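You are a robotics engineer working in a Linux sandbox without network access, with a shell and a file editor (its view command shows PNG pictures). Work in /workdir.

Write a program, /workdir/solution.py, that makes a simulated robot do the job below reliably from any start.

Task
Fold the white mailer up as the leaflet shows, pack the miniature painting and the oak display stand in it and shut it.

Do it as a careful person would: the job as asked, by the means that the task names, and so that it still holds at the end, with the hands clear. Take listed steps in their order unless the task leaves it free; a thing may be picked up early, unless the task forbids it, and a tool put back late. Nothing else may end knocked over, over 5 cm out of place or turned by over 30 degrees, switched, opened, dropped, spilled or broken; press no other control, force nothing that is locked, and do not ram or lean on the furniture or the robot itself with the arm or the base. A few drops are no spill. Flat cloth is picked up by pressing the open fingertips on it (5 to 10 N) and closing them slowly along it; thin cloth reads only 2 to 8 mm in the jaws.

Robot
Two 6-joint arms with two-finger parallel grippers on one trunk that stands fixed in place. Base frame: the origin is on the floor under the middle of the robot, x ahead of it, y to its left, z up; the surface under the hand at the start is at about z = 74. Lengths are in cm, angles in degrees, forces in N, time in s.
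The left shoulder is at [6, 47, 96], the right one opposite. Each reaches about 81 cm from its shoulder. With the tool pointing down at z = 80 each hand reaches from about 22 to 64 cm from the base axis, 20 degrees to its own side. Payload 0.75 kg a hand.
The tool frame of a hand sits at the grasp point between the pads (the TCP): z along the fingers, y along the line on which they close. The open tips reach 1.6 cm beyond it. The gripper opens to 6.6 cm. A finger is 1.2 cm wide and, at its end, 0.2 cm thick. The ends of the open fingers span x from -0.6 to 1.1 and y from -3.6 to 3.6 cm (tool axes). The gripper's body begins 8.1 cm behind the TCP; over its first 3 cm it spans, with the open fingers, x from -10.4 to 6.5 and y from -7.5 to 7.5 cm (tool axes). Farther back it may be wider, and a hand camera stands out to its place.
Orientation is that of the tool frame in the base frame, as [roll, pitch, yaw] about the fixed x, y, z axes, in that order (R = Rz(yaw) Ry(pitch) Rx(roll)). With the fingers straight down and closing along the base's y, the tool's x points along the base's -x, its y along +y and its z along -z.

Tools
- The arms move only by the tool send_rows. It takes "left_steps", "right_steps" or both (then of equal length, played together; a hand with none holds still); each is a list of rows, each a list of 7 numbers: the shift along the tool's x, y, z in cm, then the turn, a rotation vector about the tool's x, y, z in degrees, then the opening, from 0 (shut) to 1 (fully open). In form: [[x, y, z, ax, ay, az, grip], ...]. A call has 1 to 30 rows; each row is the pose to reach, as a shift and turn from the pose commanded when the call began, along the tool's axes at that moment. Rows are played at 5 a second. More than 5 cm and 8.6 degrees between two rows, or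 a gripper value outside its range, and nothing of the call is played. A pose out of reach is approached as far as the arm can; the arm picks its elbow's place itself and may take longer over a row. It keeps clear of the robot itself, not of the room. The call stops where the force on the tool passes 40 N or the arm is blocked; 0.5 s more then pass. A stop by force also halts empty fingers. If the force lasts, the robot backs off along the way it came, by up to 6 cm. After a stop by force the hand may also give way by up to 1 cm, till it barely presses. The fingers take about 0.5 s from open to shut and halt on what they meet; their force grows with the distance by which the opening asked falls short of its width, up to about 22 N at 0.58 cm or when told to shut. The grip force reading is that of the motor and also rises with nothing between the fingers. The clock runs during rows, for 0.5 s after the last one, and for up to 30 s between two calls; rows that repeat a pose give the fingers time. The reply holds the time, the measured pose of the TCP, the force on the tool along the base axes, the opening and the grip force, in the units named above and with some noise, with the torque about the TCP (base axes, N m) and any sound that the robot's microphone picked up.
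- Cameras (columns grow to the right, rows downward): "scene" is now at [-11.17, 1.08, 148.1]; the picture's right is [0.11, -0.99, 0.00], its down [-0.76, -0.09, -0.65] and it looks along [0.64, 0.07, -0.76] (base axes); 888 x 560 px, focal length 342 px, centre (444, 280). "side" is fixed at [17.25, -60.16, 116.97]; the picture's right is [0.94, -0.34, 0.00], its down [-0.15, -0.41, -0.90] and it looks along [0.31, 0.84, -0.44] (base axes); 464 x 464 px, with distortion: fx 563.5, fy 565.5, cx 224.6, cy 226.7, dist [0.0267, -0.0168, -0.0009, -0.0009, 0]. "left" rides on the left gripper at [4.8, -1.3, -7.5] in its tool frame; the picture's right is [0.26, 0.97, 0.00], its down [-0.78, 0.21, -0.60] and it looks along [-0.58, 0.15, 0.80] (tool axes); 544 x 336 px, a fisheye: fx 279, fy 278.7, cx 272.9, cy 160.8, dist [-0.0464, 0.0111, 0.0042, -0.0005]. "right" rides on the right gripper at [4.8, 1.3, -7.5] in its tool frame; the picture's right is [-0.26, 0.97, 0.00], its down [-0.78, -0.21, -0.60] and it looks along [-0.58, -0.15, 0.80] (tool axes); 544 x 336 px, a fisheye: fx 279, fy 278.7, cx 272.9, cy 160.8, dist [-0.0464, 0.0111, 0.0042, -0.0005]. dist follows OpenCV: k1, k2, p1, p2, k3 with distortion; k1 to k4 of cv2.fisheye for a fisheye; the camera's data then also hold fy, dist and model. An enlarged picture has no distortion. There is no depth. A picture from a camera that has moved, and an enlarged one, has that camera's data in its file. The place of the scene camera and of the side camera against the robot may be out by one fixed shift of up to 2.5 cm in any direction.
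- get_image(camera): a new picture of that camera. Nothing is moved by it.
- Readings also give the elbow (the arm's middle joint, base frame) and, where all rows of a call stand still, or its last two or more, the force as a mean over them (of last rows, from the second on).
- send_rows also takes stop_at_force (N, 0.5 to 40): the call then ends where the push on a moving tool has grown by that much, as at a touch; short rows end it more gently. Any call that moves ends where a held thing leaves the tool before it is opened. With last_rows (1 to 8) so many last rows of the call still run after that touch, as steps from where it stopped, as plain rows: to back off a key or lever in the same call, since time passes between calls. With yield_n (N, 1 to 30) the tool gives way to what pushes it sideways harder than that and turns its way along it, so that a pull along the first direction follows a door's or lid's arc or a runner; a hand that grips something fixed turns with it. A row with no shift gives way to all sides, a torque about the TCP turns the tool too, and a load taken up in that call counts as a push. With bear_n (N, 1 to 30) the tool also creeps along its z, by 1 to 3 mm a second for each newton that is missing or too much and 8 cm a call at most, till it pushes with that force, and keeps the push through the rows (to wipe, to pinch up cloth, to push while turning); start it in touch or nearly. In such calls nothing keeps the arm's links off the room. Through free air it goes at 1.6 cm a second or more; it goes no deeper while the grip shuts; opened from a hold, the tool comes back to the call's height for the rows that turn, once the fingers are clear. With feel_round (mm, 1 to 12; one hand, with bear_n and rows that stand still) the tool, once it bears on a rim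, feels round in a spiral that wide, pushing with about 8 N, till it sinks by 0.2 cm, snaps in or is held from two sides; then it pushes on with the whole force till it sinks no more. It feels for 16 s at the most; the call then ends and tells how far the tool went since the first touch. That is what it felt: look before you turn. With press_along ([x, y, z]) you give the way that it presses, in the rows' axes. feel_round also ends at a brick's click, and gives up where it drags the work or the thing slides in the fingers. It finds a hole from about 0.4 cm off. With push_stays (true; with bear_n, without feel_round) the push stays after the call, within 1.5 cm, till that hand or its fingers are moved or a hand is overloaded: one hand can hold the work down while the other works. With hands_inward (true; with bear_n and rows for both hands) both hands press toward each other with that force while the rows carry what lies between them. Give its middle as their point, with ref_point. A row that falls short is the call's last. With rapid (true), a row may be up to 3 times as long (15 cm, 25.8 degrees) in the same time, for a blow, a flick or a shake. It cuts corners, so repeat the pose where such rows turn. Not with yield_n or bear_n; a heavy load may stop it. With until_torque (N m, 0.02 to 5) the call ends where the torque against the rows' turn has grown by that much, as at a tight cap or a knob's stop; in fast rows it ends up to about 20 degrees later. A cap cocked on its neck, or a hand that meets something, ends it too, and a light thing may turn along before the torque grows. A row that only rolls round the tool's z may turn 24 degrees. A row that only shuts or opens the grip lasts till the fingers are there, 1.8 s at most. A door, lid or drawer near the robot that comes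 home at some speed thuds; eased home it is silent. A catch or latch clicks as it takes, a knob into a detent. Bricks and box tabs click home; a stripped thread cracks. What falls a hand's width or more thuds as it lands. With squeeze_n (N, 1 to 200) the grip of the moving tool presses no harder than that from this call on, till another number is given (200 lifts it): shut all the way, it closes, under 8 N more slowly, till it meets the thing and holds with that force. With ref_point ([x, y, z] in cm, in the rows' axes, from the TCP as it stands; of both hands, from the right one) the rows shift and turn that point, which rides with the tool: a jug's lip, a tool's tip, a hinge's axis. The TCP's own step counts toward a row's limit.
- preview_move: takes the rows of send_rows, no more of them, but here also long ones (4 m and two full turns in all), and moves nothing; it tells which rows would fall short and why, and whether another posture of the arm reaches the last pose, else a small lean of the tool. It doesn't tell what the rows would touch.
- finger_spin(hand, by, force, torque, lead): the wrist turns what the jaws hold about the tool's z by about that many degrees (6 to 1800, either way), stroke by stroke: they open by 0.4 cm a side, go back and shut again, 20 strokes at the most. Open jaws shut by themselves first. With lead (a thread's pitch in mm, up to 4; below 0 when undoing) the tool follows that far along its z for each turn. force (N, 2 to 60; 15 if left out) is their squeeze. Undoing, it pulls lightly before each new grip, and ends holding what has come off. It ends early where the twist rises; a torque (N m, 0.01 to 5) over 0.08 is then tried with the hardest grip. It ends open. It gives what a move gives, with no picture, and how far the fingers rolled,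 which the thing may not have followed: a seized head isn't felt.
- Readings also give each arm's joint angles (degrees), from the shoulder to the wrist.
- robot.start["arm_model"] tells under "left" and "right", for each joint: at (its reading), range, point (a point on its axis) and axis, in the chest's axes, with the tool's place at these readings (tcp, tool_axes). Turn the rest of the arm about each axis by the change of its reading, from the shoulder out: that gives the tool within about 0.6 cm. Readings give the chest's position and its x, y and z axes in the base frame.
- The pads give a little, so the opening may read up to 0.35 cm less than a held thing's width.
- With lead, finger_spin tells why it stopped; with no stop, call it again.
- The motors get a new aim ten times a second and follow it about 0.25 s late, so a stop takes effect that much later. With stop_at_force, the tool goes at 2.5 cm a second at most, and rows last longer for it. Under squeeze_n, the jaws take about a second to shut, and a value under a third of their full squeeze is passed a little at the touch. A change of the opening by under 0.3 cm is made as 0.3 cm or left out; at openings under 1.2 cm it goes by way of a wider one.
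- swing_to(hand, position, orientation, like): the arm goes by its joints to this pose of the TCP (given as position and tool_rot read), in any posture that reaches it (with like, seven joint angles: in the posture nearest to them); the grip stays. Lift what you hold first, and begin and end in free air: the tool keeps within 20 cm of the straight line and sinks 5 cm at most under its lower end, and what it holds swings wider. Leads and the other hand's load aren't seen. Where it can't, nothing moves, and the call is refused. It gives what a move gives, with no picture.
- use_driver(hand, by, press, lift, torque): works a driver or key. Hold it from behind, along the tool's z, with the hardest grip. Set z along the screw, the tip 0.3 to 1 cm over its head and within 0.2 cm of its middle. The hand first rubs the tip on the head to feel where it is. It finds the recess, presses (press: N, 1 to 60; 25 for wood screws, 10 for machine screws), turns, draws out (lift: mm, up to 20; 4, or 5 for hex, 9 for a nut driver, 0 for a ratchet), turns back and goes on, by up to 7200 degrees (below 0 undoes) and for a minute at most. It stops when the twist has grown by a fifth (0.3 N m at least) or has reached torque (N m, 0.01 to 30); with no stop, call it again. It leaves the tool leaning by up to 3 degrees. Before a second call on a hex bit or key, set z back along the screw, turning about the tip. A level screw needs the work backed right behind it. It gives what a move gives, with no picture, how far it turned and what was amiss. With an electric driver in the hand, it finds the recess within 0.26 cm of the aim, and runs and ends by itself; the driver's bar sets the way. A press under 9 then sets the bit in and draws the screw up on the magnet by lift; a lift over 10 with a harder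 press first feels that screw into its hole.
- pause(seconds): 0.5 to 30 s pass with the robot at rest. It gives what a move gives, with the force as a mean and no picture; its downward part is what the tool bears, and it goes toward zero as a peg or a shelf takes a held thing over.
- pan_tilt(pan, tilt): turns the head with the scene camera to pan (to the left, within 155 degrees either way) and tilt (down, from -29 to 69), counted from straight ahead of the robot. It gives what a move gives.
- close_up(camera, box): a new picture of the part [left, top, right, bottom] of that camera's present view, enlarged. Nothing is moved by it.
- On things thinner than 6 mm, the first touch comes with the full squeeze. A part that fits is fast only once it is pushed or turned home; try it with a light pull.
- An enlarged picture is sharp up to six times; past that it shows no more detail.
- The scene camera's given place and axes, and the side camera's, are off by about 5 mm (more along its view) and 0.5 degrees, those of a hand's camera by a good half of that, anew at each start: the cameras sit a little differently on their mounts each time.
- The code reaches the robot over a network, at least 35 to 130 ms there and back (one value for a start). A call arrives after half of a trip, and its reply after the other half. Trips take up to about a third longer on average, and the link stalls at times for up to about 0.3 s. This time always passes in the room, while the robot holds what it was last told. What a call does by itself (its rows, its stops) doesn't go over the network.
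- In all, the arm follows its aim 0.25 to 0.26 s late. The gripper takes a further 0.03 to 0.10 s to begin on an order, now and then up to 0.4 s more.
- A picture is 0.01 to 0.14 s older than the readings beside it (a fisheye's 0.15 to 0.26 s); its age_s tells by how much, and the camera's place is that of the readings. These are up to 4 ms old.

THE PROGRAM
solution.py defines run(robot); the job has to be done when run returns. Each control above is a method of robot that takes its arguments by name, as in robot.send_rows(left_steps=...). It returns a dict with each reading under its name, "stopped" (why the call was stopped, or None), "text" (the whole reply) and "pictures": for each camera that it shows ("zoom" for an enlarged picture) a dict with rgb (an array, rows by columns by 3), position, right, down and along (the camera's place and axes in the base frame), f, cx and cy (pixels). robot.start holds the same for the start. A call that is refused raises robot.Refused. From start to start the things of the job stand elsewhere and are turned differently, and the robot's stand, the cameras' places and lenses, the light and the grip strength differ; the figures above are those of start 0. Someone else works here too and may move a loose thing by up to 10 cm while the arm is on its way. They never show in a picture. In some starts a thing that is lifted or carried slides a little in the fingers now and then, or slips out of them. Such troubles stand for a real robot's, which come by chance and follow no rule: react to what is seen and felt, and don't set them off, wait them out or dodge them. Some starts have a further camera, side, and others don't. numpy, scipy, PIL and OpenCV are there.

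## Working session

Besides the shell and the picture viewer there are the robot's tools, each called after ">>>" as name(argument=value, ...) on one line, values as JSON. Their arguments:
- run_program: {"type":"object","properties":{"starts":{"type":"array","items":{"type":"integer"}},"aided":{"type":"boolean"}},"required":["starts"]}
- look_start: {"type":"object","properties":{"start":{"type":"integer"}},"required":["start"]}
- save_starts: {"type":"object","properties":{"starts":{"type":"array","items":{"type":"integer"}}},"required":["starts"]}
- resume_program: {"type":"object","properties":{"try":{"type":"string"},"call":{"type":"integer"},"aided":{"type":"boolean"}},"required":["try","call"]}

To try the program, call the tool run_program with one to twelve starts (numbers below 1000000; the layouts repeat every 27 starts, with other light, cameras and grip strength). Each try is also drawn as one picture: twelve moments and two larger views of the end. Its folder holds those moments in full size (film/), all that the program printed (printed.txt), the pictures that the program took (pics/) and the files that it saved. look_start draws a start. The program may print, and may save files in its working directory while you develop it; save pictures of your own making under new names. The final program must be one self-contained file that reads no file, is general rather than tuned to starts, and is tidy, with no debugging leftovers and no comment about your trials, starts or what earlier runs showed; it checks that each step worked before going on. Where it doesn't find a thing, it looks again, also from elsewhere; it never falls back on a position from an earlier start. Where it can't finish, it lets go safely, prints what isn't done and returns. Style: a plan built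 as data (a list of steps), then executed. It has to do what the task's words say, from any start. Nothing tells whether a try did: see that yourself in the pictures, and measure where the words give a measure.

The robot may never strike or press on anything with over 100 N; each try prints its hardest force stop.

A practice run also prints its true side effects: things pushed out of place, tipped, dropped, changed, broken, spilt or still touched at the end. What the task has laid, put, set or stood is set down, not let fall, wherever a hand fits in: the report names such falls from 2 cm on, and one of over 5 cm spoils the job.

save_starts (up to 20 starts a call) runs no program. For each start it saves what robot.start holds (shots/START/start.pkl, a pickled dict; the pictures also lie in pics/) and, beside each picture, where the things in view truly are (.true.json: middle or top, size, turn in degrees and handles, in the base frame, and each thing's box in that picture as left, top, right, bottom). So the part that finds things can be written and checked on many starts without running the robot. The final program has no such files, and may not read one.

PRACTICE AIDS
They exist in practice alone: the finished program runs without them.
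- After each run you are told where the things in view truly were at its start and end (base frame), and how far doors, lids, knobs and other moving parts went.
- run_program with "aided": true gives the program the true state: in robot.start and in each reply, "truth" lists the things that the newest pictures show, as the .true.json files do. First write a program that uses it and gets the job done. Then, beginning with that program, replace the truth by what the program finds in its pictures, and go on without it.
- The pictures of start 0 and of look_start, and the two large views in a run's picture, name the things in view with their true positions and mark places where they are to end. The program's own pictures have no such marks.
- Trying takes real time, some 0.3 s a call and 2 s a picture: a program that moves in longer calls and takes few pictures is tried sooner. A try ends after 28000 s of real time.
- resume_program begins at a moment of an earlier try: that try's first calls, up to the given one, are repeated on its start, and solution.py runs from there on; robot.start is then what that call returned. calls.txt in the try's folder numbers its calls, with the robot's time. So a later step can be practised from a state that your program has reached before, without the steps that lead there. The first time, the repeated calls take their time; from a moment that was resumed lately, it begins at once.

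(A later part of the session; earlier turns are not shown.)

```bash
cd /workdir; cat dev/eyes.py; cat dev/mk.sh; cat dev/dbg.py; cat dev/run.py; cat dev/e8.py
```

```text
# ---------------------------------------------------------------- looking
RANGE = {'front': 96, 'back': 96, 'lid': 94, 'outer': 92, 'top': 100}       # how far a crease can stand folded, if not 120


class Eyes(Rig):
    """Learns the mailer's place and the errors of arms and cameras from every picture and touch, by a Kalman filter.

    Its values are the mailer's x, y and yaw; each arm's six joint offsets and its camera's shift and turn; the scene camera's shift and turn."""
    PARTS = {'left': slice(3, 15), 'right': slice(15, 27), 'scene': slice(27, 33)}
    MIDDLE = np.array([36, 14, TABLE])

    def __init__(self, robot):
        super().__init__(robot)
        self.state, self.scene = {}, None
        self.mounts = {camera: np.zeros(6) for camera in self.PARTS}
        self.doubt = np.diag(np.square([0, 0, 0]+[0.8, 0.8, 0.8, 2.5, 0.8, 3, 0.08, 0.08, 0.1, 0.35, 0.35, 0.35]*2+[1.3, 1.3, 2, 0.6, 0.6, 0.6]))
        self.random = np.random.default_rng(0)

    @property
    def axes(self):
        return rot('z', self.state['yaw'])

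    @property
    def origin(self):
        return np.array([self.state['x'], self.state['y'], TABLE])

    def disturbed(self, moved, turned):
        self.doubt += np.diag(np.square([moved, moved, turned]+([0.03]*6+[0]*6)*2+[0]*6))

    def learn(self, slope, miss, noise):
        gain = self.doubt@slope.T@np.linalg.inv(slope@self.doubt@slope.T+noise)
        change = gain@miss
        self.doubt = self.doubt-gain@slope@self.doubt
        self.state.update({k: self.state[k]+c for k, c in zip(PLACE, change)})
        for camera, part in self.PARTS.items():
            self.mounts[camera] += change[part][-6:]
        for hand, arm in self.arms.items():
            arm.offset = arm.offset+change[self.PARTS[hand]][:6]

    def touched(self, hand, height):
        """The finger that the hand is aimed by rests on something this high above the table."""
        arm = self.arms[hand]
        now = arm.now()
        finger = replace(now, at=now.tip(arm.aim.side), side=arm.aim.side)
        _, _, points, axes = chain(hand, arm.joints()+arm.offset)
        slope = np.zeros((1, len(self.doubt)))
        slope[0, self.PARTS[hand]][:6] = np.radians(np.cross(axes, finger.at-points))[:, 2]
        self.learn(slope, np.clip([TABLE+height-finger.outline()[:, 2].min()], -0.6, 0.6), 0.07**2)

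    def picture(self, camera, at=None, half=33):
        """A hand's picture, taken at rest; or the scene camera's, enlarged about a point."""
        if camera != 'scene':
            self.wait(0.5)
            return self.call('get_image', camera=camera)['pictures'][camera]
        at = self.origin+self.axes@[0, 5, 3] if at is None else at
        (u, v), wide = View(self.scene).pixels(at), half*self.scene['f']/np.linalg.norm(at-self.scene['position'])
        rows, columns = np.shape(self.scene['rgb'])[:2]
        box = np.clip([u-wide, v-0.63*wide, u+wide, v+0.63*wide], 0, [columns, rows]*2)
        return self.call('close_up', camera='scene', box=[int(k) for k in box])['pictures']['zoom']

    def view(self, camera, picture):
        """The picture as from the camera's true place, and how that place, against the mailer, depends on the filter's values."""
        slope, mount = np.zeros((6, len(self.doubt))), self.mounts[camera]
        if camera == 'scene':
            view = View(picture, self.MIDDLE, mount[:3], turn(mount[3:]))
            slope[:, self.PARTS[camera]] = np.eye(6)
        else:
            arm = self.arms[camera]
            (p0, R0), (p, R, points, axes) = arm.read(), chain(camera, arm.joints()+arm.offset)
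            view = View(picture, p0+R0@TIP, p-p0+(R-R0)@TIP+R@mount[:3], R@turn(mount[3:])@R0.T)
            slope[:, self.PARTS[camera]] = np.block([[np.radians(np.cross(axes, view.pivot-points)).T, R, 0*R], [axes.T, 0*R, R]])
        if self.state:
            slope[0, 0] = slope[1, 1] = slope[5, 2] = -1
            slope[:3, 2] = np.radians(np.cross(view.pivot-self.origin, UP))
        return view, slope

    def find_mount(self, hand):
        """Measures where the hand's camera sits, by the fingers in its picture."""
        view, arm = View(self.picture(hand)), self.arms[hand]
        p, R = arm.read()
        found = fit_fingers(view, p, R, arm.gap)
        return [found.state[k] for k in CAMERA[:3]]@R, found.hits

    def look(self, camera, creases={}, picture=None):
        """Lays the mailer on a picture, and tells if it was there. creases names the angles to be measured, and how far each may be off."""
        view, slope = self.view(camera, picture or self.picture(camera))
        noise = np.diag(np.square([0.02]*3+[0.03]*3 if camera == 'scene' else [0.07]*3+[0.18]*3))
        expected = slope@self.doubt@slope.T+noise
        spread = np.minimum(2*np.sqrt(np.diag(expected)), [1.5]*3+[4]*3)
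        shape, fits = mailer_shape(view, self.state), []
        for guess in [np.zeros(6), *self.random.multivariate_normal(np.zeros(6), expected, 20 if spread[3:5].max() > 2 else 2)]:
            reaches = (2, 1.4)*bool(spread[3:5].max() > 2)+(1., 0.5, 0.25, 0.12)
            fits.append(shape.snap({**self.state, **dict(zip(CAMERA, guess))}, {**dict(zip(CAMERA, spread)), **creases}, reaches))
            if fits[-1].share > 0.55:
                break
        found = max(fits, key=lambda f: f.hits)
        if found.hits < 35 or found.share < 0.22:
            return False
        error = np.array([found.state.pop(k) for k in CAMERA])
        self.state = found.state
        self.learn(slope, error, noise+found.doubt[:6, :6])
        return True

    def confirm(self, hand, creases={}):
        """A last look before a hand touches the mailer."""
        self.disturbed(0.3, 1)
        if not (self.look(hand, creases) or self.look('scene', creases)):
            raise Failed('the mailer is not where it was')

    def measure(self, creases):
        """Finds the mailer near where it was left, with these creases at any angle."""
        picture = self.picture('scene')
        view, state = self.view('scene', picture)[0], self.state
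        still = [n for n in PANELS if not any(n in family(crease) for crease in creases)]
        state = mailer_shape(view, state, still if len(still) > 4 else PANELS).snap(state, dict(x=1., y=1., yaw=4.), (2, 1.4, 1, 0.5, 0.3)).state
        for name in creases:
            state[name] = sweep(view, state, name, np.arange(-4, RANGE.get(name.split()[-1], 120), 1.5))
        before, self.state = self.state, state
        self.disturbed(1, 4)
        loose = {name: 3 for name in ('front', 'back', 'lid') if state.get('front' if name == 'front' else 'back', 0) > 10}
        if self.look('scene', {**loose, **dict.fromkeys(creases, 5)}, picture):
            return True
        self.state = before
        return False

    def search_mailer(self):
        view = self.view('scene', self.picture('scene', self.MIDDLE+[4, 0, 0], 58))[0]
        image = card_pixels(view)
        state, _ = search(view, image, mailer_faces, {**self.state, 'x': self.MIDDLE[0], 'y': self.MIDDLE[1]}, 25, np.arange(-180, 180, 5.), 0.5)
        self.state, _ = search(view, image, mailer_faces, state, 4, state['yaw']+np.arange(-6, 7, 2))
        self.disturbed(3, 8)

    def spot(self, thing, camera, near=None):
        """Where a thing lies, or None. It is sought on the whole table, or near a state."""
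        view = self.view(camera, self.picture(camera, self.MIDDLE+[4, 0, 0], 58))[0]
        state, score = search(view, thing.pixels(view), thing.faces, near or dict(x=42, y=16), 12 if near else 46, np.arange(0, 180, 10.))
        if score > 0.4:
            state, _ = search(view, thing.pixels(view), thing.faces, state, 3, state['yaw']+np.arange(-9, 10, 3), 0.15)
            return thing.shape(view).snap(state, dict(x=0.5, y=0.5, yaw=4), (0.8, 0.4, 0.25, 0.15)).state
#!/bin/sh
# mk.sh eN [RUN]: builds solution.py; with RUN embeds that run's checkpoints and lists their call numbers
cd /workdir; cat dev/core.py dev/vis.py dev/job.py dev/dbg.py dev/run.py dev/$1.py > solution.py
[ -n "$2" ] && python3 - $2 <<'P'
import sys,glob,pickle,base64,zlib
d=glob.glob(f'/workdir/runs/{int(sys.argv[1]):03d}_*')[0]; raw=open(d+'/ckpt.pkl','rb').read(); ck=pickle.loads(raw)
open('/workdir/solution.py','a').write(f"\nimport base64, zlib\nSAVED = pickle.loads(zlib.decompress(base64.b64decode({base64.b64encode(zlib.compress(raw))!r})))\n")
calls=[l.split() for l in open(d+'/calls.txt') if l[0].isdigit()]
print(d.split('/')[-1], '; '.join(f"{v[0]}@{min(calls,key=lambda c:abs(float(c[1])-t))[0]}" for t,v in list(ck.items())[-8:]))
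P
python3 -m py_compile solution.py

# ---- debugging aids
import pickle, builtins
say = builtins.print
def print(*a, **k):
    with open('log.txt', 'a') as f: say(*a, **k, file=f)
np.set_printoptions(precision=2, suppress=True, linewidth=200)
SHORT = {'left': 'L', 'right': 'R', 'front': 'f', 'back': 'b', 'ear': 'E', 'wall': '', 'outer': 'out', 'inner': 'in', 'top': 'top', 'lid': 'lid', 'wing': 'W', 'tuck': 'tuck', 'flap': ''}
def angles(reply):
    return {''.join(SHORT[w] for w in t['name'].split()[2:]): t['now'] for t in reply.get('truth', []) if 'now' in t}
def thing(reply, name):
    return next((t for t in reply.get('truth', []) if t['name'] == name), None)
SHOWN = {}
def brief(reply, lim=0.9):
    b = thing(reply, 'white mailer')
    return (f"box {b['centre'][0]},{b['centre'][1]},{b['yaw']:.0f}"+(f" tilt{b['tilt']}" if b['tilt'] else '')+' ' if b else '')+' '.join(f'{k}={v:.0f}' for k, v in sorted(angles(reply).items()) if abs(v) > lim and abs(v-SHOWN.get(k, 0)) > 1.5 and not SHOWN.update({k: v}))
def true_state(reply):
    b = thing(reply, 'white mailer'); st = dict(x=b['centre'][0], y=b['centre'][1], yaw=b['yaw'])
    for t in reply.get('truth', []):
        if 'now' in t: st[t['name'][13:].replace('wall top', 'top').replace(' wall', '').replace('lid wing', 'wing').replace(' flap', '')] = t['now']
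    return st
def zoom(job, P, half):
    scene = job.robot.get_image(camera='scene')['pictures']['scene'] if not hasattr(job, '_scene') else job._scene; job._scene = scene
    d = np.array(P)-scene['position']; w = d@scene['along']
    u = scene['cx']+scene['f']*(d@scene['right'])/w; v = scene['cy']+scene['f']*(d@scene['down'])/w
    hw = half*scene['f']/w; hh = hw*560/888
    return job.robot.close_up(camera='scene', box=[int(u-hw), int(v-hh), int(u+hw), int(v+hh)])
TRACE = []
_send = Rig.send
def send(self, rows, **o):
    r = _send(self, rows, **o)
    TRACE.append(({h: a.command for h, a in self.arms.items()}, {k: v for k, v in self.last.items() if k not in ('pictures', 'text')}))
    notes = [l for l in self.last['text'].split('\n') if not l.startswith(('left_', 'right_', 'time', 'chest', 'head', 'left joints', 'right joints')) and 'stops so far' not in l]
    if notes: print('  !', notes)
    return r
Rig.send = send
def rep(job, tag, *hands):
    out = []
    for h in hands:
        a = job.arms[h]; n = a.now(); B = job.axes
        out.append(f"{h[0]}: {B.T@(n.tip(a.aim.side)-job.origin)} miss{np.linalg.norm(n.tip(a.aim.side)-a.aim.at):.1f} gap {a.gap} g{job.last[h+'_gripper_force']:.0f} F{(B.T@a.force).round()}")
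    print(tag, *out, brief(job.last))

CKPT = {}
def mark(job, name):
    CKPT[round(job.last['time'], 1)] = (name, pickle.dumps({k: v for k, v in job.__dict__.items() if k not in ('robot', 'last', 'arms', '_scene', 'scene')}),
        pickle.dumps({h: {k: (v.__dict__ if k == 'aim' else v) for k, v in a.__dict__.items() if k != 'rig'} for h, a in job.arms.items()}))
    pickle.dump(CKPT, open('ckpt.pkl', 'wb'))
def restore(job):
    """Name of the step that was last done, when resumed."""
    if job.last['time'] < 0.05: return None
    t = min(SAVED, key=lambda k: abs(k-job.last['time'])); name, a, b = SAVED[t]; CKPT.update({k: v for k, v in SAVED.items() if k <= t})
    job.__dict__.update(pickle.loads(a))
    for h, d in pickle.loads(b).items(): job.arms[h].__dict__.update({**d, 'aim': Aim(**d['aim'])})
    for a in job.arms.values(): a.command = (*a.command[:2], (a.aim.gap-a.aim.bite)/OPEN if a.aim.gap > a.aim.bite else 0)
    print('resumed after', name, t, job.last['time']); return name
def seen(job, camera, error, creases, found):
    print('look', camera, error, np.array([job.state[k] for k in ('x', 'y', 'yaw')]), ' '.join(f"{k}={job.state[k]:.0f}~{found['error'][k]:.0f}" for k in creases), f"{found['on'].sum()}/{found['vis'].sum()}")

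class Ears:
    """Prints what every call heard."""
    def __init__(self, robot): self._r = robot
    def __getattr__(self, k):
        v = getattr(self._r, k)
        if not callable(v) or isinstance(v, type) or k == 'send_rows': return v
        def call(*a, **kw):
            r = v(*a, **kw)
            for l in r.get('text', '').split('\n'):
                if 'heard' in l: print('  !', k, l)
            return r
        return call

def run(robot):
    robot = Ears(robot); j = Job(robot); done = restore(j) if 'SAVED' in globals() else None
    names = [n for n, _ in STEPS]
    try:
        for name, step in STEPS[names.index(done)+1 if done else 0:]:
            print('==', name); step(j); j.last = robot.pause(seconds=0.5); mark(j, name)
            robot.get_image(camera='scene'); r = robot.pause(seconds=0.5); print('  ', brief(r)); b = thing(r, 'white mailer')
            if b and np.hypot(b['centre'][0]-j.state['x'], b['centre'][1]-j.state['y']) > 1.5: raise Failed('lost')
    except Failed as e:
        say('FAILED', name, e); print('FAILED', e); zoom(j, j.origin+[0, 0, 4], 22)
    finally: pickle.dump(TRACE, open('trace.pkl', 'wb'))
def sync(j):
    j.robot.get_image(camera='scene'); j.state.update(true_state(j.robot.pause(seconds=0.5)))
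def begin(j):
    j.state = true_state(j.robot.start); j.state['x'] += 1; j.state['y'] -= 1; j.find_mounts()
    for h in HANDS[::1]: j.swing(h, j.away(h))
    j.calibrate()
def park(j, hand, name, to):
    t = thing(j.robot.start, name)
    if hand == 'left' and t['centre'][1] > 43: return
    P = np.array([*t['centre'][:2], TABLE]); yaw = (t['yaw']+90) % 180-90; R = rot('z', yaw)@frame(-UP, [-1, 0, 0])
    j.travel({hand: Aim(P+8*UP, R)}); j.act({hand: Aim(P+0.7*UP, R)}); j.act({hand: Aim(P+0.7*UP, R, 3, bite=1)}, squeeze_n=12, hold=3); j.rise(hand, height=5)
    R = frame(-UP, [-1, 0, 0]); P = np.array([*to, TABLE])
    j.act({hand: [Aim(P+5*UP, R, 3, bite=1), Aim(P+0.7*UP, R, 3, bite=1)]}); j.act({hand: Aim(P+0.7*UP, R)}, hold=1); j.rise(hand)
def station(j, *to, **creases):
    j.drag(*to); j.aside(*HANDS); j.look('scene', **creases)
STEPS = [('begin', begin), ('park', lambda j: (park(j, 'right', 'oak display stand', (48, -28)), park(j, 'left', 'miniature painting', (42, 47)), j.aside(*HANDS), j.disturbed(2, 4), j.look('scene'))),
         ('drag', lambda j: station(j, 33., 1, -90)),
         ('sideL', lambda j: (j.lift_side('left'), j.disturbed(0.5, 2), j.look('scene', **{'left inner': 10}))), ('sideR', lambda j: (j.lift_side('right'), j.disturbed(0.5, 2), j.look('scene', **{'right inner': 10}))),
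         ('drag2', lambda j: station(j, 33., 9, -65, **{'left inner': 10, 'right inner': 10})),
         ('wing', lambda j: j.lift_wing()),
         ('front', lambda j: (j.lift_front(), j.aside('left'), j.disturbed(0.5, 2), j.look('scene', front=10, **{'left wing': 8}))),
         ('fork', lambda j: j.raise_back()),
         ('drag3', lambda j: station(j, 36.5, 4, -90)),
         ('backover', lambda j: j.fold_back()),
         ('earsR', lambda j: j.fold_ears('right')), ('earsL', lambda j: j.fold_ears('left')),
         ('square', lambda j: None), ('brace', lambda j: j.brace('right')),
         ('upL', lambda j: j.raise_side('left')), ('rollL', lambda j: j.fold_side('left')),
         ('letgo', lambda j: (j.unclamp('right'), rep(j, 'unclamped', 'right'), unbrace(j, 'right'))),
         ('upR', lambda j: j.raise_side('right')), ('rollR', lambda j: j.fold_side('right')),
         ('out', lambda j: (j.leave_side('right'), j.leave_side('left'), j.aside(*HANDS), j.disturbed(0.7, 3), j.look('scene', front=4, back=4, lid=4))),
         ('packL', lambda j: pack(j, 'left', 'miniature painting', 5., (-2.6, 0.55))), ('packR', lambda j: pack(j, 'right', 'oak display stand', 4.2, (3.2, 0.8))),
         ('tuck', lambda j: (j.hold_box('left'), j.fold_tuck('right'), j.free_box('left'))),
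         ('bendR', lambda j: (j.press_side('left', -1), j.bend_wing('right'), j.leave('left'), j.disturbed(0.5, 2), j.look('scene', lid=6, tuck=10, **WINGS))),
         ('bendL', lambda j: (j.press_side('right', -1), j.bend_wing('left'), j.leave('right'), j.disturbed(0.5, 2), j.look('scene', lid=6, tuck=10, **WINGS))),
         ('wings', lambda j: (j.fold_wings(), j.aside(*HANDS), j.disturbed(0.7, 3), j.look('scene', lid=6, tuck=10, **WINGS))),
         ('shut', lambda j: (j.press_side('right', 1), j.shut('left'), j.leave('right'), j.aside('left'), zoom(j, j.origin+[0, 0, 4], 18))),
         ]
def resync(j):
    for h, a in j.arms.items(): j.swing(h, j.away(h)); a.trail = np.array([-LAG, LAG])
def pack(j, hand, name, width, place):
    j.robot.get_image(camera='scene'); t = thing(j.robot.pause(seconds=0.5), name)
    j.pack(hand, np.array([*t['centre'][:2], TABLE]), t['yaw'], width, place); j.disturbed(0.5, 2); j.look('scene', lid=4)
    r = j.robot.pause(seconds=0.5); t = thing(r, name); b = thing(r, 'white mailer')
    if t and b: print('in box', rot('z', -b['yaw'])@(np.array(t['centre'])-b['centre']), t['yaw']-b['yaw'], t['tilt'])
def unbrace(j, hand):
    a = j.arms[hand].aim; j.move({hand: [replace(a, at=a.at+j.axes@[0, -2.3, 0.5]), replace(a, at=a.at+j.axes@[0, -2.6, 8])]}); rep(j, 'off', hand)
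def off_top(j, hand):
    a = replace(j.arms[hand].aim, push=np.zeros(3), bite=0.)
    j.move({hand: [a, replace(a, gap=OPEN, at=a.at+j.axes@[SIDE[hand]*0.5, 0, 0.3]), replace(a, gap=OPEN, at=a.at+j.axes@[SIDE[hand]*6, 0, 3]), replace(a, gap=OPEN, at=a.at+j.axes@[SIDE[hand]*7, -3, 9])]}); rep(j, 'off', hand)
WINGS = {'left wing': 10, 'right wing': 10}
```

```bash
cd /workdir; sed -n 1,260p dev/job.py
```

```text
# ---------------------------------------------------------------- the job
CAMERA = [f'cam {k}' for k in ('x', 'y', 'z', 'rx', 'ry', 'rz')]
PLACE = ('x', 'y', 'yaw')
SIDE = {'left': -1, 'right': 1}
OTHER = {'left': 'right', 'right': 'left'}
X, Y = np.eye(3)[:2]
HINGE, WALL = 5.65, 5.9
SPRING = 0.015                                                        # N cm per degree, for each cm of a crease
LENGTH = {name: np.ptp(OUTLINES[name]@np.abs(out[::-1])) for name, (_, _, out, _) in PANELS.items()}


def lean(to_x, to_y, x):
    """Tool axes for a hand whose wrist leans by these angles toward the mailer's X and Y."""
    return frame([-np.tan(np.radians(to_x)), -np.tan(np.radians(to_y)), -1], x)


def pose(s, outward, backward, spin):
    """Tool axes for a hand that leans toward side s and toward the lid; spin turns the tool's x from that side toward the lid."""
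    z = lean(s*outward, backward, X)[:, 2]
    return turn(np.degrees(np.arccos(-z[2]))*unit(np.cross(-UP, z)+1e-9))@frame(-UP, [s*cosd(spin), sind(spin), 0])


class Eyes(Rig):
    """Learns the mailer's place and the errors of arms and cameras from every picture, by a Kalman filter."""
    PARTS = {'left': slice(3, 15), 'right': slice(15, 27), 'scene': slice(27, 33)}
    PIVOT = np.array([35, 5, TABLE])

    def __init__(self, robot):
        super().__init__(robot)
        self.state = {}
        self.scene = robot.get_image(camera='scene')['pictures']['scene']
        self.mounts = {camera: np.zeros(6) for camera in self.PARTS}
        self.doubt = np.diag(np.array([2, 2, 2]+[0.8, 0.8, 0.8, 2.5, 0.8, 3, 0.08, 0.08, 0.1, 0.35, 0.35, 0.35]*2+[1.3, 1.3, 2, 0.6, 0.6, 0.6])**2)

    @property
    def axes(self):
        return rot('z', self.state['yaw'])

    @property
    def origin(self):
        return np.array([self.state['x'], self.state['y'], TABLE])

    def disturbed(self, moved, turned):
        self.doubt[:3, :3] += np.diag([moved, moved, turned])**2

    def find_mounts(self):
        for hand, arm in self.arms.items():
            p, R = arm.read()
            found = fit_fingers(View(self.robot.get_image(camera=hand)['pictures'][hand]), p, R, arm.gap)
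            self.mounts[hand][:3] = R.T@[found['state'][k] for k in CAMERA[:3]]

    def close_up(self, at, half):
        u, v = View(self.scene).pixels(at); wide = half*self.scene['f']/np.linalg.norm(at-self.scene['position'])
        return self.robot.close_up(camera='scene', box=[int(u-wide), int(v-0.63*wide), int(u+wide), int(v+0.63*wide)])['pictures']['zoom']

    def view(self, camera, picture):
        """The picture as from the camera's true place, and how that place depends on the filter's values."""
        slope = np.zeros((6, len(self.doubt))); mount = self.mounts[camera]
        if camera == 'scene':
            view = View(picture, self.PIVOT, mount[:3], turn(mount[3:])); slope[:, self.PARTS[camera]] = np.eye(6)
        else:
            arm = self.arms[camera]; p0, R0 = arm.read(); p, R, points, axes = chain(camera, arm.joints()+arm.offset)
            view = View(picture, p0+R0@TIP, p-p0+(R-R0)@TIP+R@mount[:3], R@turn(mount[3:])@R0.T)
            slope[:, self.PARTS[camera]] = np.block([[np.radians(np.cross(axes, view.pivot-points)).T, R, 0*R], [axes.T, 0*R, R]])
        slope[0, 0] = slope[1, 1] = slope[5, 2] = -1; slope[:3, 2] = np.radians(np.cross(view.pivot-self.origin, UP))
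        return view, slope

    def look(self, camera, **creases):
        """Finds the mailer in a new picture; creases names the angles to be measured, and how far each may be off."""
        picture = self.close_up(self.origin+self.axes@[0, 5, 3], 33) if camera == 'scene' else self.robot.get_image(camera=camera)['pictures'][camera]
        view, slope = self.view(camera, picture)
        moved, _, turned = np.sqrt(np.diag(self.doubt)[:3]); before = np.array([self.state[k] for k in PLACE])
        if moved > 0.6:
            self.state = fit(view, self.state, dict(x=moved, y=moved, yaw=turned), (3, 2, 1.5, 1))['state']; view, slope = self.view(camera, picture)
        expected = slope@self.doubt@slope.T+np.diag([0.02]*3+[0.03]*3 if camera == 'scene' else [0.07]*3+[0.18]*3)**2
        spread = np.minimum(2*np.sqrt(np.diag(expected)), [1.5]*3+[4]*3)
        found = fit(view, self.state, {**dict(zip(CAMERA, spread)), **creases}, (2, 1.4)*bool(spread[3:5].max() > 2)+(1., 0.5, 0.25, 0.12))
        error = np.array([found['state'].pop(k) for k in CAMERA]); self.state = found['state']
        gain = self.doubt@slope.T@np.linalg.inv(expected+found['doubt'][:6, :6]); change = gain@(error+slope[:, :3]@([self.state[k] for k in PLACE]-before))
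        self.doubt = self.doubt-gain@slope@self.doubt
        self.state.update(zip(PLACE, before+change[:3]))
        for name, part in self.PARTS.items():
            self.mounts[name] += change[part][-6:]
        for hand, arm in self.arms.items():
            arm.offset = arm.offset+change[self.PARTS[hand]][:6]
        seen(self, camera, error, creases, found)
        if camera == 'scene' and found['on'].sum() < 0.15*found['vis'].sum():
            raise Failed('the mailer is not where it was')
        return found


class Job(Eyes):
    def aim(self, at, R, gap=OPEN, side=0, push=0., bite=0.):
        """An aim given in the mailer's frame; push is downward."""
        return Aim(self.origin+self.axes@np.array(at, float), self.axes@R, gap, side, -push*UP, bite)

    def act(self, ways, **options):
        stopped = self.move(ways, **options)
        if stopped:
            raise Failed(stopped)

    def rise(self, *hands, height=14.):
        ways = {}
        for hand in hands:
            aim = self.arms[hand].aim
            ways[hand] = [replace(aim, push=np.zeros(3)), replace(aim, at=np.array([*aim.at[:2], max(aim.at[2], TABLE+height)]), push=np.zeros(3))]
        self.move(ways, step=3.)

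    def away(self, hand):
        return Aim(np.array([36, -29.*SIDE[hand]+2, TABLE+19]), frame([0, 0.3*SIDE[hand], -1], [-1, -SIDE[hand], 0]))

    def aside(self, *hands):
        self.travel({hand: self.away(hand) for hand in hands})

    def hold(self, hand, at, R, push=15.):
        """Presses the blank down with shut fingers."""
        self.travel({hand: self.aim([*at, 9], R, 0)})
        self.move({hand: self.aim([*at, 1.2], R, 0)}, free=True)
        self.act({hand: [self.aim([*at, THICK], R, 0), self.aim([*at, THICK], R, 0, push=push)]}, step=0.5)

    def calibrate(self):
        self.look('scene')
        for hand in HANDS:
            s = SIDE[hand]
            for ahead, forward, outward, spin in ((0, 0, 15, 0), (4, -35, 15, 50), (0, 30, 30, -50), (6, -15, 45, 0)):
                R = frame([-np.tan(np.radians(forward)), s*np.tan(np.radians(outward)), -1], rot('z', spin)@[-0.5, -s, 0])
                self.travel({hand: Aim(self.origin+[ahead, -s*10, 10], R)}); self.look(hand)
            self.aside(hand)

    def drag(self, x, y, yaw, reach=12.5):
        def both(z, push=0.):
            return {hand: self.aim([SIDE[hand]*reach, 0, z], lean(SIDE[hand]*12, 0, SIDE[hand]*X), 0, push=push) for hand in HANDS}
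        self.travel(both(3)); self.act(both(THICK), step=0.7); self.act(both(THICK, 7))
        self.state.update(x=x, y=y, yaw=yaw)
        self.act(both(THICK, 7), step=0.8, spin=3); self.act(both(THICK)); self.move(both(5)); self.disturbed(1.5, 6)

    def straddle(self, hand, name, crease, out, length, x, goal):
        """Lifts a flap off the table: one finger stands just inside its crease, the other grips its edge, and the hand rolls."""
        arm = self.arms[hand]; out = np.array(out, float); R = frame(-UP, x); side = -int(np.sign(R[:, 1]@out)); wide = min(OPEN, length+0.8)
        axis = np.cross(out, UP); level = -np.degrees(0.37/wide)

        def at(roll, z=THICK, gap=wide, **more):
            return self.aim(np.array([*crease, z])-0.35*out, turn(roll*axis)@R, gap, side, **more)
        self.travel({hand: at(level, 7)}); self.move({hand: at(level, 3)}, free=True); self.disturbed(0.3, 1); self.look(hand, **{name: 5})
        self.move({hand: at(level, 1.2)}, step=0.7, free=True)
        self.act({hand: at(level)}, step=0.3); rep(self, 'down', hand)
        for _ in range(6):
            angle = self.state.get(name, 0.); grip = 0.2+length*cosd(angle); push = 12 if angle < 15 else 6
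            self.act({hand: at(level, push=push)})
            self.move({hand: at(level, gap=grip, bite=1.5 if angle < 30 else 0.8, push=push)}, squeeze_n=10, hold=2); rep(self, 'close', hand)
            while angle >= 30 and grip > THICK and not self.gripping(hand):
                grip = max(THICK, min(grip, arm.gap)-0.6); angle = np.degrees(np.arccos((grip-THICK)/length))
                self.move({hand: at(level, gap=grip, bite=0.8, push=push)}, hold=1); rep(self, 'more', hand)
            pinched = arm.gap < 1; angle = 90 if pinched else angle; roll = min(goal-angle, 52)+level*(not pinched)
            grips = (THICK, THICK) if pinched else (grip-0.1, grip-0.4)
            stopped = self.move({hand: [at(roll*f, gap=gap, bite=1.5, push=push) for f, gap in zip((0.5, 1), grips)]}, spin=3, squeeze_n=20 if pinched else 10); rep(self, 'roll', hand)
            held = not stopped and self.last[hand+'_gripper_force'] > 3; reached = angle+roll-level
            if held and pinched:
                self.last = self.robot.pause(seconds=30); rep(self, 'held', hand)
                self.move({hand: at(-5, gap=THICK, bite=1.5, push=push)}); self.move({hand: at(-5, gap=2.5, push=3)}, hold=1); rep(self, 'back', hand)
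            else:
                self.act({hand: [replace(at(0, push=3), R=arm.aim.R), at(level, push=3)]}); rep(self, 'back', hand)
            if held:
                self.state[name] = (0.59 if pinched else 0.45)*reached
                if reached > goal-8:
                    break

    def gripping(self, hand):
        return self.last[hand+'_gripper_force'] > 6.5

    def lift_side(self, hand):
        s = SIDE[hand]
        self.straddle(hand, f'{hand} inner', (s*15.92, 0), s*X, 5.48, Y, 53); self.rise(hand, height=8); self.aside(hand)

    def lift_wing(self, hand='left'):
        s = SIDE[hand]
        self.straddle(hand, f'{hand} wing', (s*8.18, 17.6), s*X, 4.92, Y, 40); self.rise(hand, height=8)

    def lift_front(self, hand='left', along=4.):
        self.straddle(hand, 'front', (along, -HINGE), -Y, WALL, -X, 138); self.rise(hand, height=10)

    def against(self, name, angle, spot, R, gap=0., side=0, off=0., force=0., face=-1, **creases):
        """The aim that puts a finger on a panel's outer face, the fingertip over spot, when the panel is folded to angle."""
        axes, origin = placed({**self.state, name: angle, **creases})[name]
        aim = Aim(origin+axes@[*spot, 0], self.axes@R, gap, side, -face*force*axes[:, 2])
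        points = (aim.outline()-origin)@axes
        depth = np.max(-face*points[over(name, points), 2], initial=0)
        return replace(aim, at=aim.at+face*axes[:, 2]*(depth+THICK/2+off))

    def arc(self, name, keys, start, end, **more):
        """Aims that take a panel from one angle to another. keys has, for some angles, the spot to push on and the tool's axes."""
        angles = [k[0] for k in keys]; aims = []; rest = self.state.get(name, 0.); _, crease, out, _ = PANELS[name]
        for angle in np.linspace(start, end, int(abs(end-start)/6)+2):
            at = np.interp(angle, angles, range(len(keys))); i = min(int(at), len(keys)-2); (_, a, A), (_, b, B) = keys[i:i+2]
            spot = np.array(a)+(at-i)*(np.array(b)-a); R = A@turn((at-i)*rotvec(A.T@B))
            force = SPRING*LENGTH[name]*np.clip(min(angle-rest, angle/2), 0, None)/((spot-crease)@out)
            aims.append(replace(self.against(name, angle, spot, R, force=force, **more), note={name: angle}))
        return aims

    def firm(self, hand, tolerance=0.1):
        """Pushes on till the hand is where it was aimed."""
        arm = self.arms[hand]; goal = arm.aim; way = unit(goal.push)
        for _ in range(3):
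            short = (goal.at-arm.now().tip(goal.side))@way
            if short > tolerance:
                self.act({hand: replace(arm.aim, at=arm.aim.at+short*way)})
        return (goal.at-arm.now().tip(goal.side))@way

    def fold(self, hand, name, keys, angle, wait, approach, **more):
        """Over-folds a panel with a fingertip, and lets it spring back."""
        rest = self.state.get(name, 0.); path = self.arc(name, keys, rest-3, angle, **more)
        self.travel({hand: [replace(path[0], at=path[0].at+self.axes@v) for v in approach[:1]]})
        self.move({hand: [replace(path[0], at=path[0].at+self.axes@v) for v in approach[1:]]}, free=True); rep(self, 'near', hand)
        self.act({hand: path}, step=1.); rep(self, 'over', hand)
        self.firm(hand); rep(self, 'firm', hand, OTHER[hand])
        if wait:
            self.last = self.robot.pause(seconds=wait)
        self.state[name] = rest = max(rest, 0.73*(angle-25))
        path = self.arc(name, keys, angle, rest-12, **more)
        self.act({hand: path}, step=1.5); rep(self, 'back', hand)
        return path[-1]

    def track(self, hand, aims):
        """Goes from aim to aim, and takes the miss at each into account for the next."""
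        arm = self.arms[hand]; miss = np.zeros(3)
        for aim in aims:
            self.act({hand: replace(aim, at=aim.at+miss)}, step=0.6)
            miss += np.clip(0.7*(aim.at-arm.now().tip(aim.side)), -0.3, 0.3); rep(self, 'track', hand)

    def raise_back(self, angle=98, wait=20):
        self.hold('right', (2, -1.6), pose(1, 4, -15, 90))
        def fork(twist, back, up=0.7):
            return frame([1, -back, -up], rot('x', twist)@-Y)
        keys = [(18, (-7.3, 14), fork(5, 0)), (40, (-7.3, 13), fork(30, 0.1, 0.6)), (65, (-7.3, 12.5), fork(55, 0.15, 0.5)), (100, (-7.3, 12.4), fork(80, 0.05, 0.45))]
        R = fork(0, 0); side = -int(np.sign(R[2, 1])); hand = 'left'
        under = [self.aim([x, 14.6, z], R, OPEN, side) for x, z in ((-15, 5), (-15, 1.5), (-14, 0.7), (-12.3, 0.45), (-10.5, 0.35), (-8.9, 0.3), (-8.7, 1.5), (-7.3, 2.2))]
        self.travel({hand: under[0]}); self.look(hand); self.move({hand: under[1]}, free=True); self.track(hand, under[2:])
        self.act({hand: self.arc('back', keys, 20, 60, gap=OPEN, side=side)}, step=1.); rep(self, 'half', hand)
        self.act({hand: self.arc('back', keys, 60, angle, gap=OPEN, side=side)}, step=1.); self.firm(hand); rep(self, 'over', hand, 'right')
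        self.last = self.robot.pause(seconds=wait); self.state['back'] = 0.55*angle
        path = self.arc('back', keys, angle, 45, gap=OPEN, side=side)
        self.act({hand: path+[replace(path[-1], at=path[-1].at+self.axes@[-9, 0.5, 4])]}); rep(self, 'out', hand)
        self.rise(*HANDS); self.aside(*HANDS); self.disturbed(0.7, 3); self.look('scene', back=12, lid=8, **{'left back ear': 6, 'left wing': 8})

    def lid_grip(self, back, lid, gap, out=0., **more):
        """The left hand on the lid's faces, from the side."""
        axes, origin = placed({**self.state, 'back': back, 'lid': lid})['lid']; R = axes@frame([cosd(33), -sind(33), 0], Y)
        return Aim(origin+axes@[-6.8, 15.3, 0]-out*R[:, 2], R, gap, note=dict(back=back, lid=lid), **more)

    def fold_back(self, angle=143, wait=30):
        start, lid = self.state['back'], self.state.get('lid', 0.)
        def swing(a, b):
            return [self.lid_grip(t, np.interp(t, [85, 112], [0, -7]), THICK, bite=1.5, push=np.interp(t, [85, 105, 130], [0, 1, 1])*np.array([0, 0, -3.])) for t in np.linspace(a, b, int(abs(b-a)/6)+2)]
        self.hold('right', (1, -1.2), pose(1, 3, -21, 90))
        self.travel({'left': self.lid_grip(start, lid, 5.5, 9)}); self.move({'left': self.lid_grip(start, lid, 5.5)}, free=True); rep(self, 'in', 'left')
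        self.act({'left': self.lid_grip(start, lid, THICK, bite=1.5)}, squeeze_n=22, hold=3); rep(self, 'pinch', 'left')
        self.act({'left': swing(start, 112)}); rep(self, 'half', 'left', 'right')
        hold = self.arms['right'].aim; free = replace(hold, push=np.zeros(3))
```

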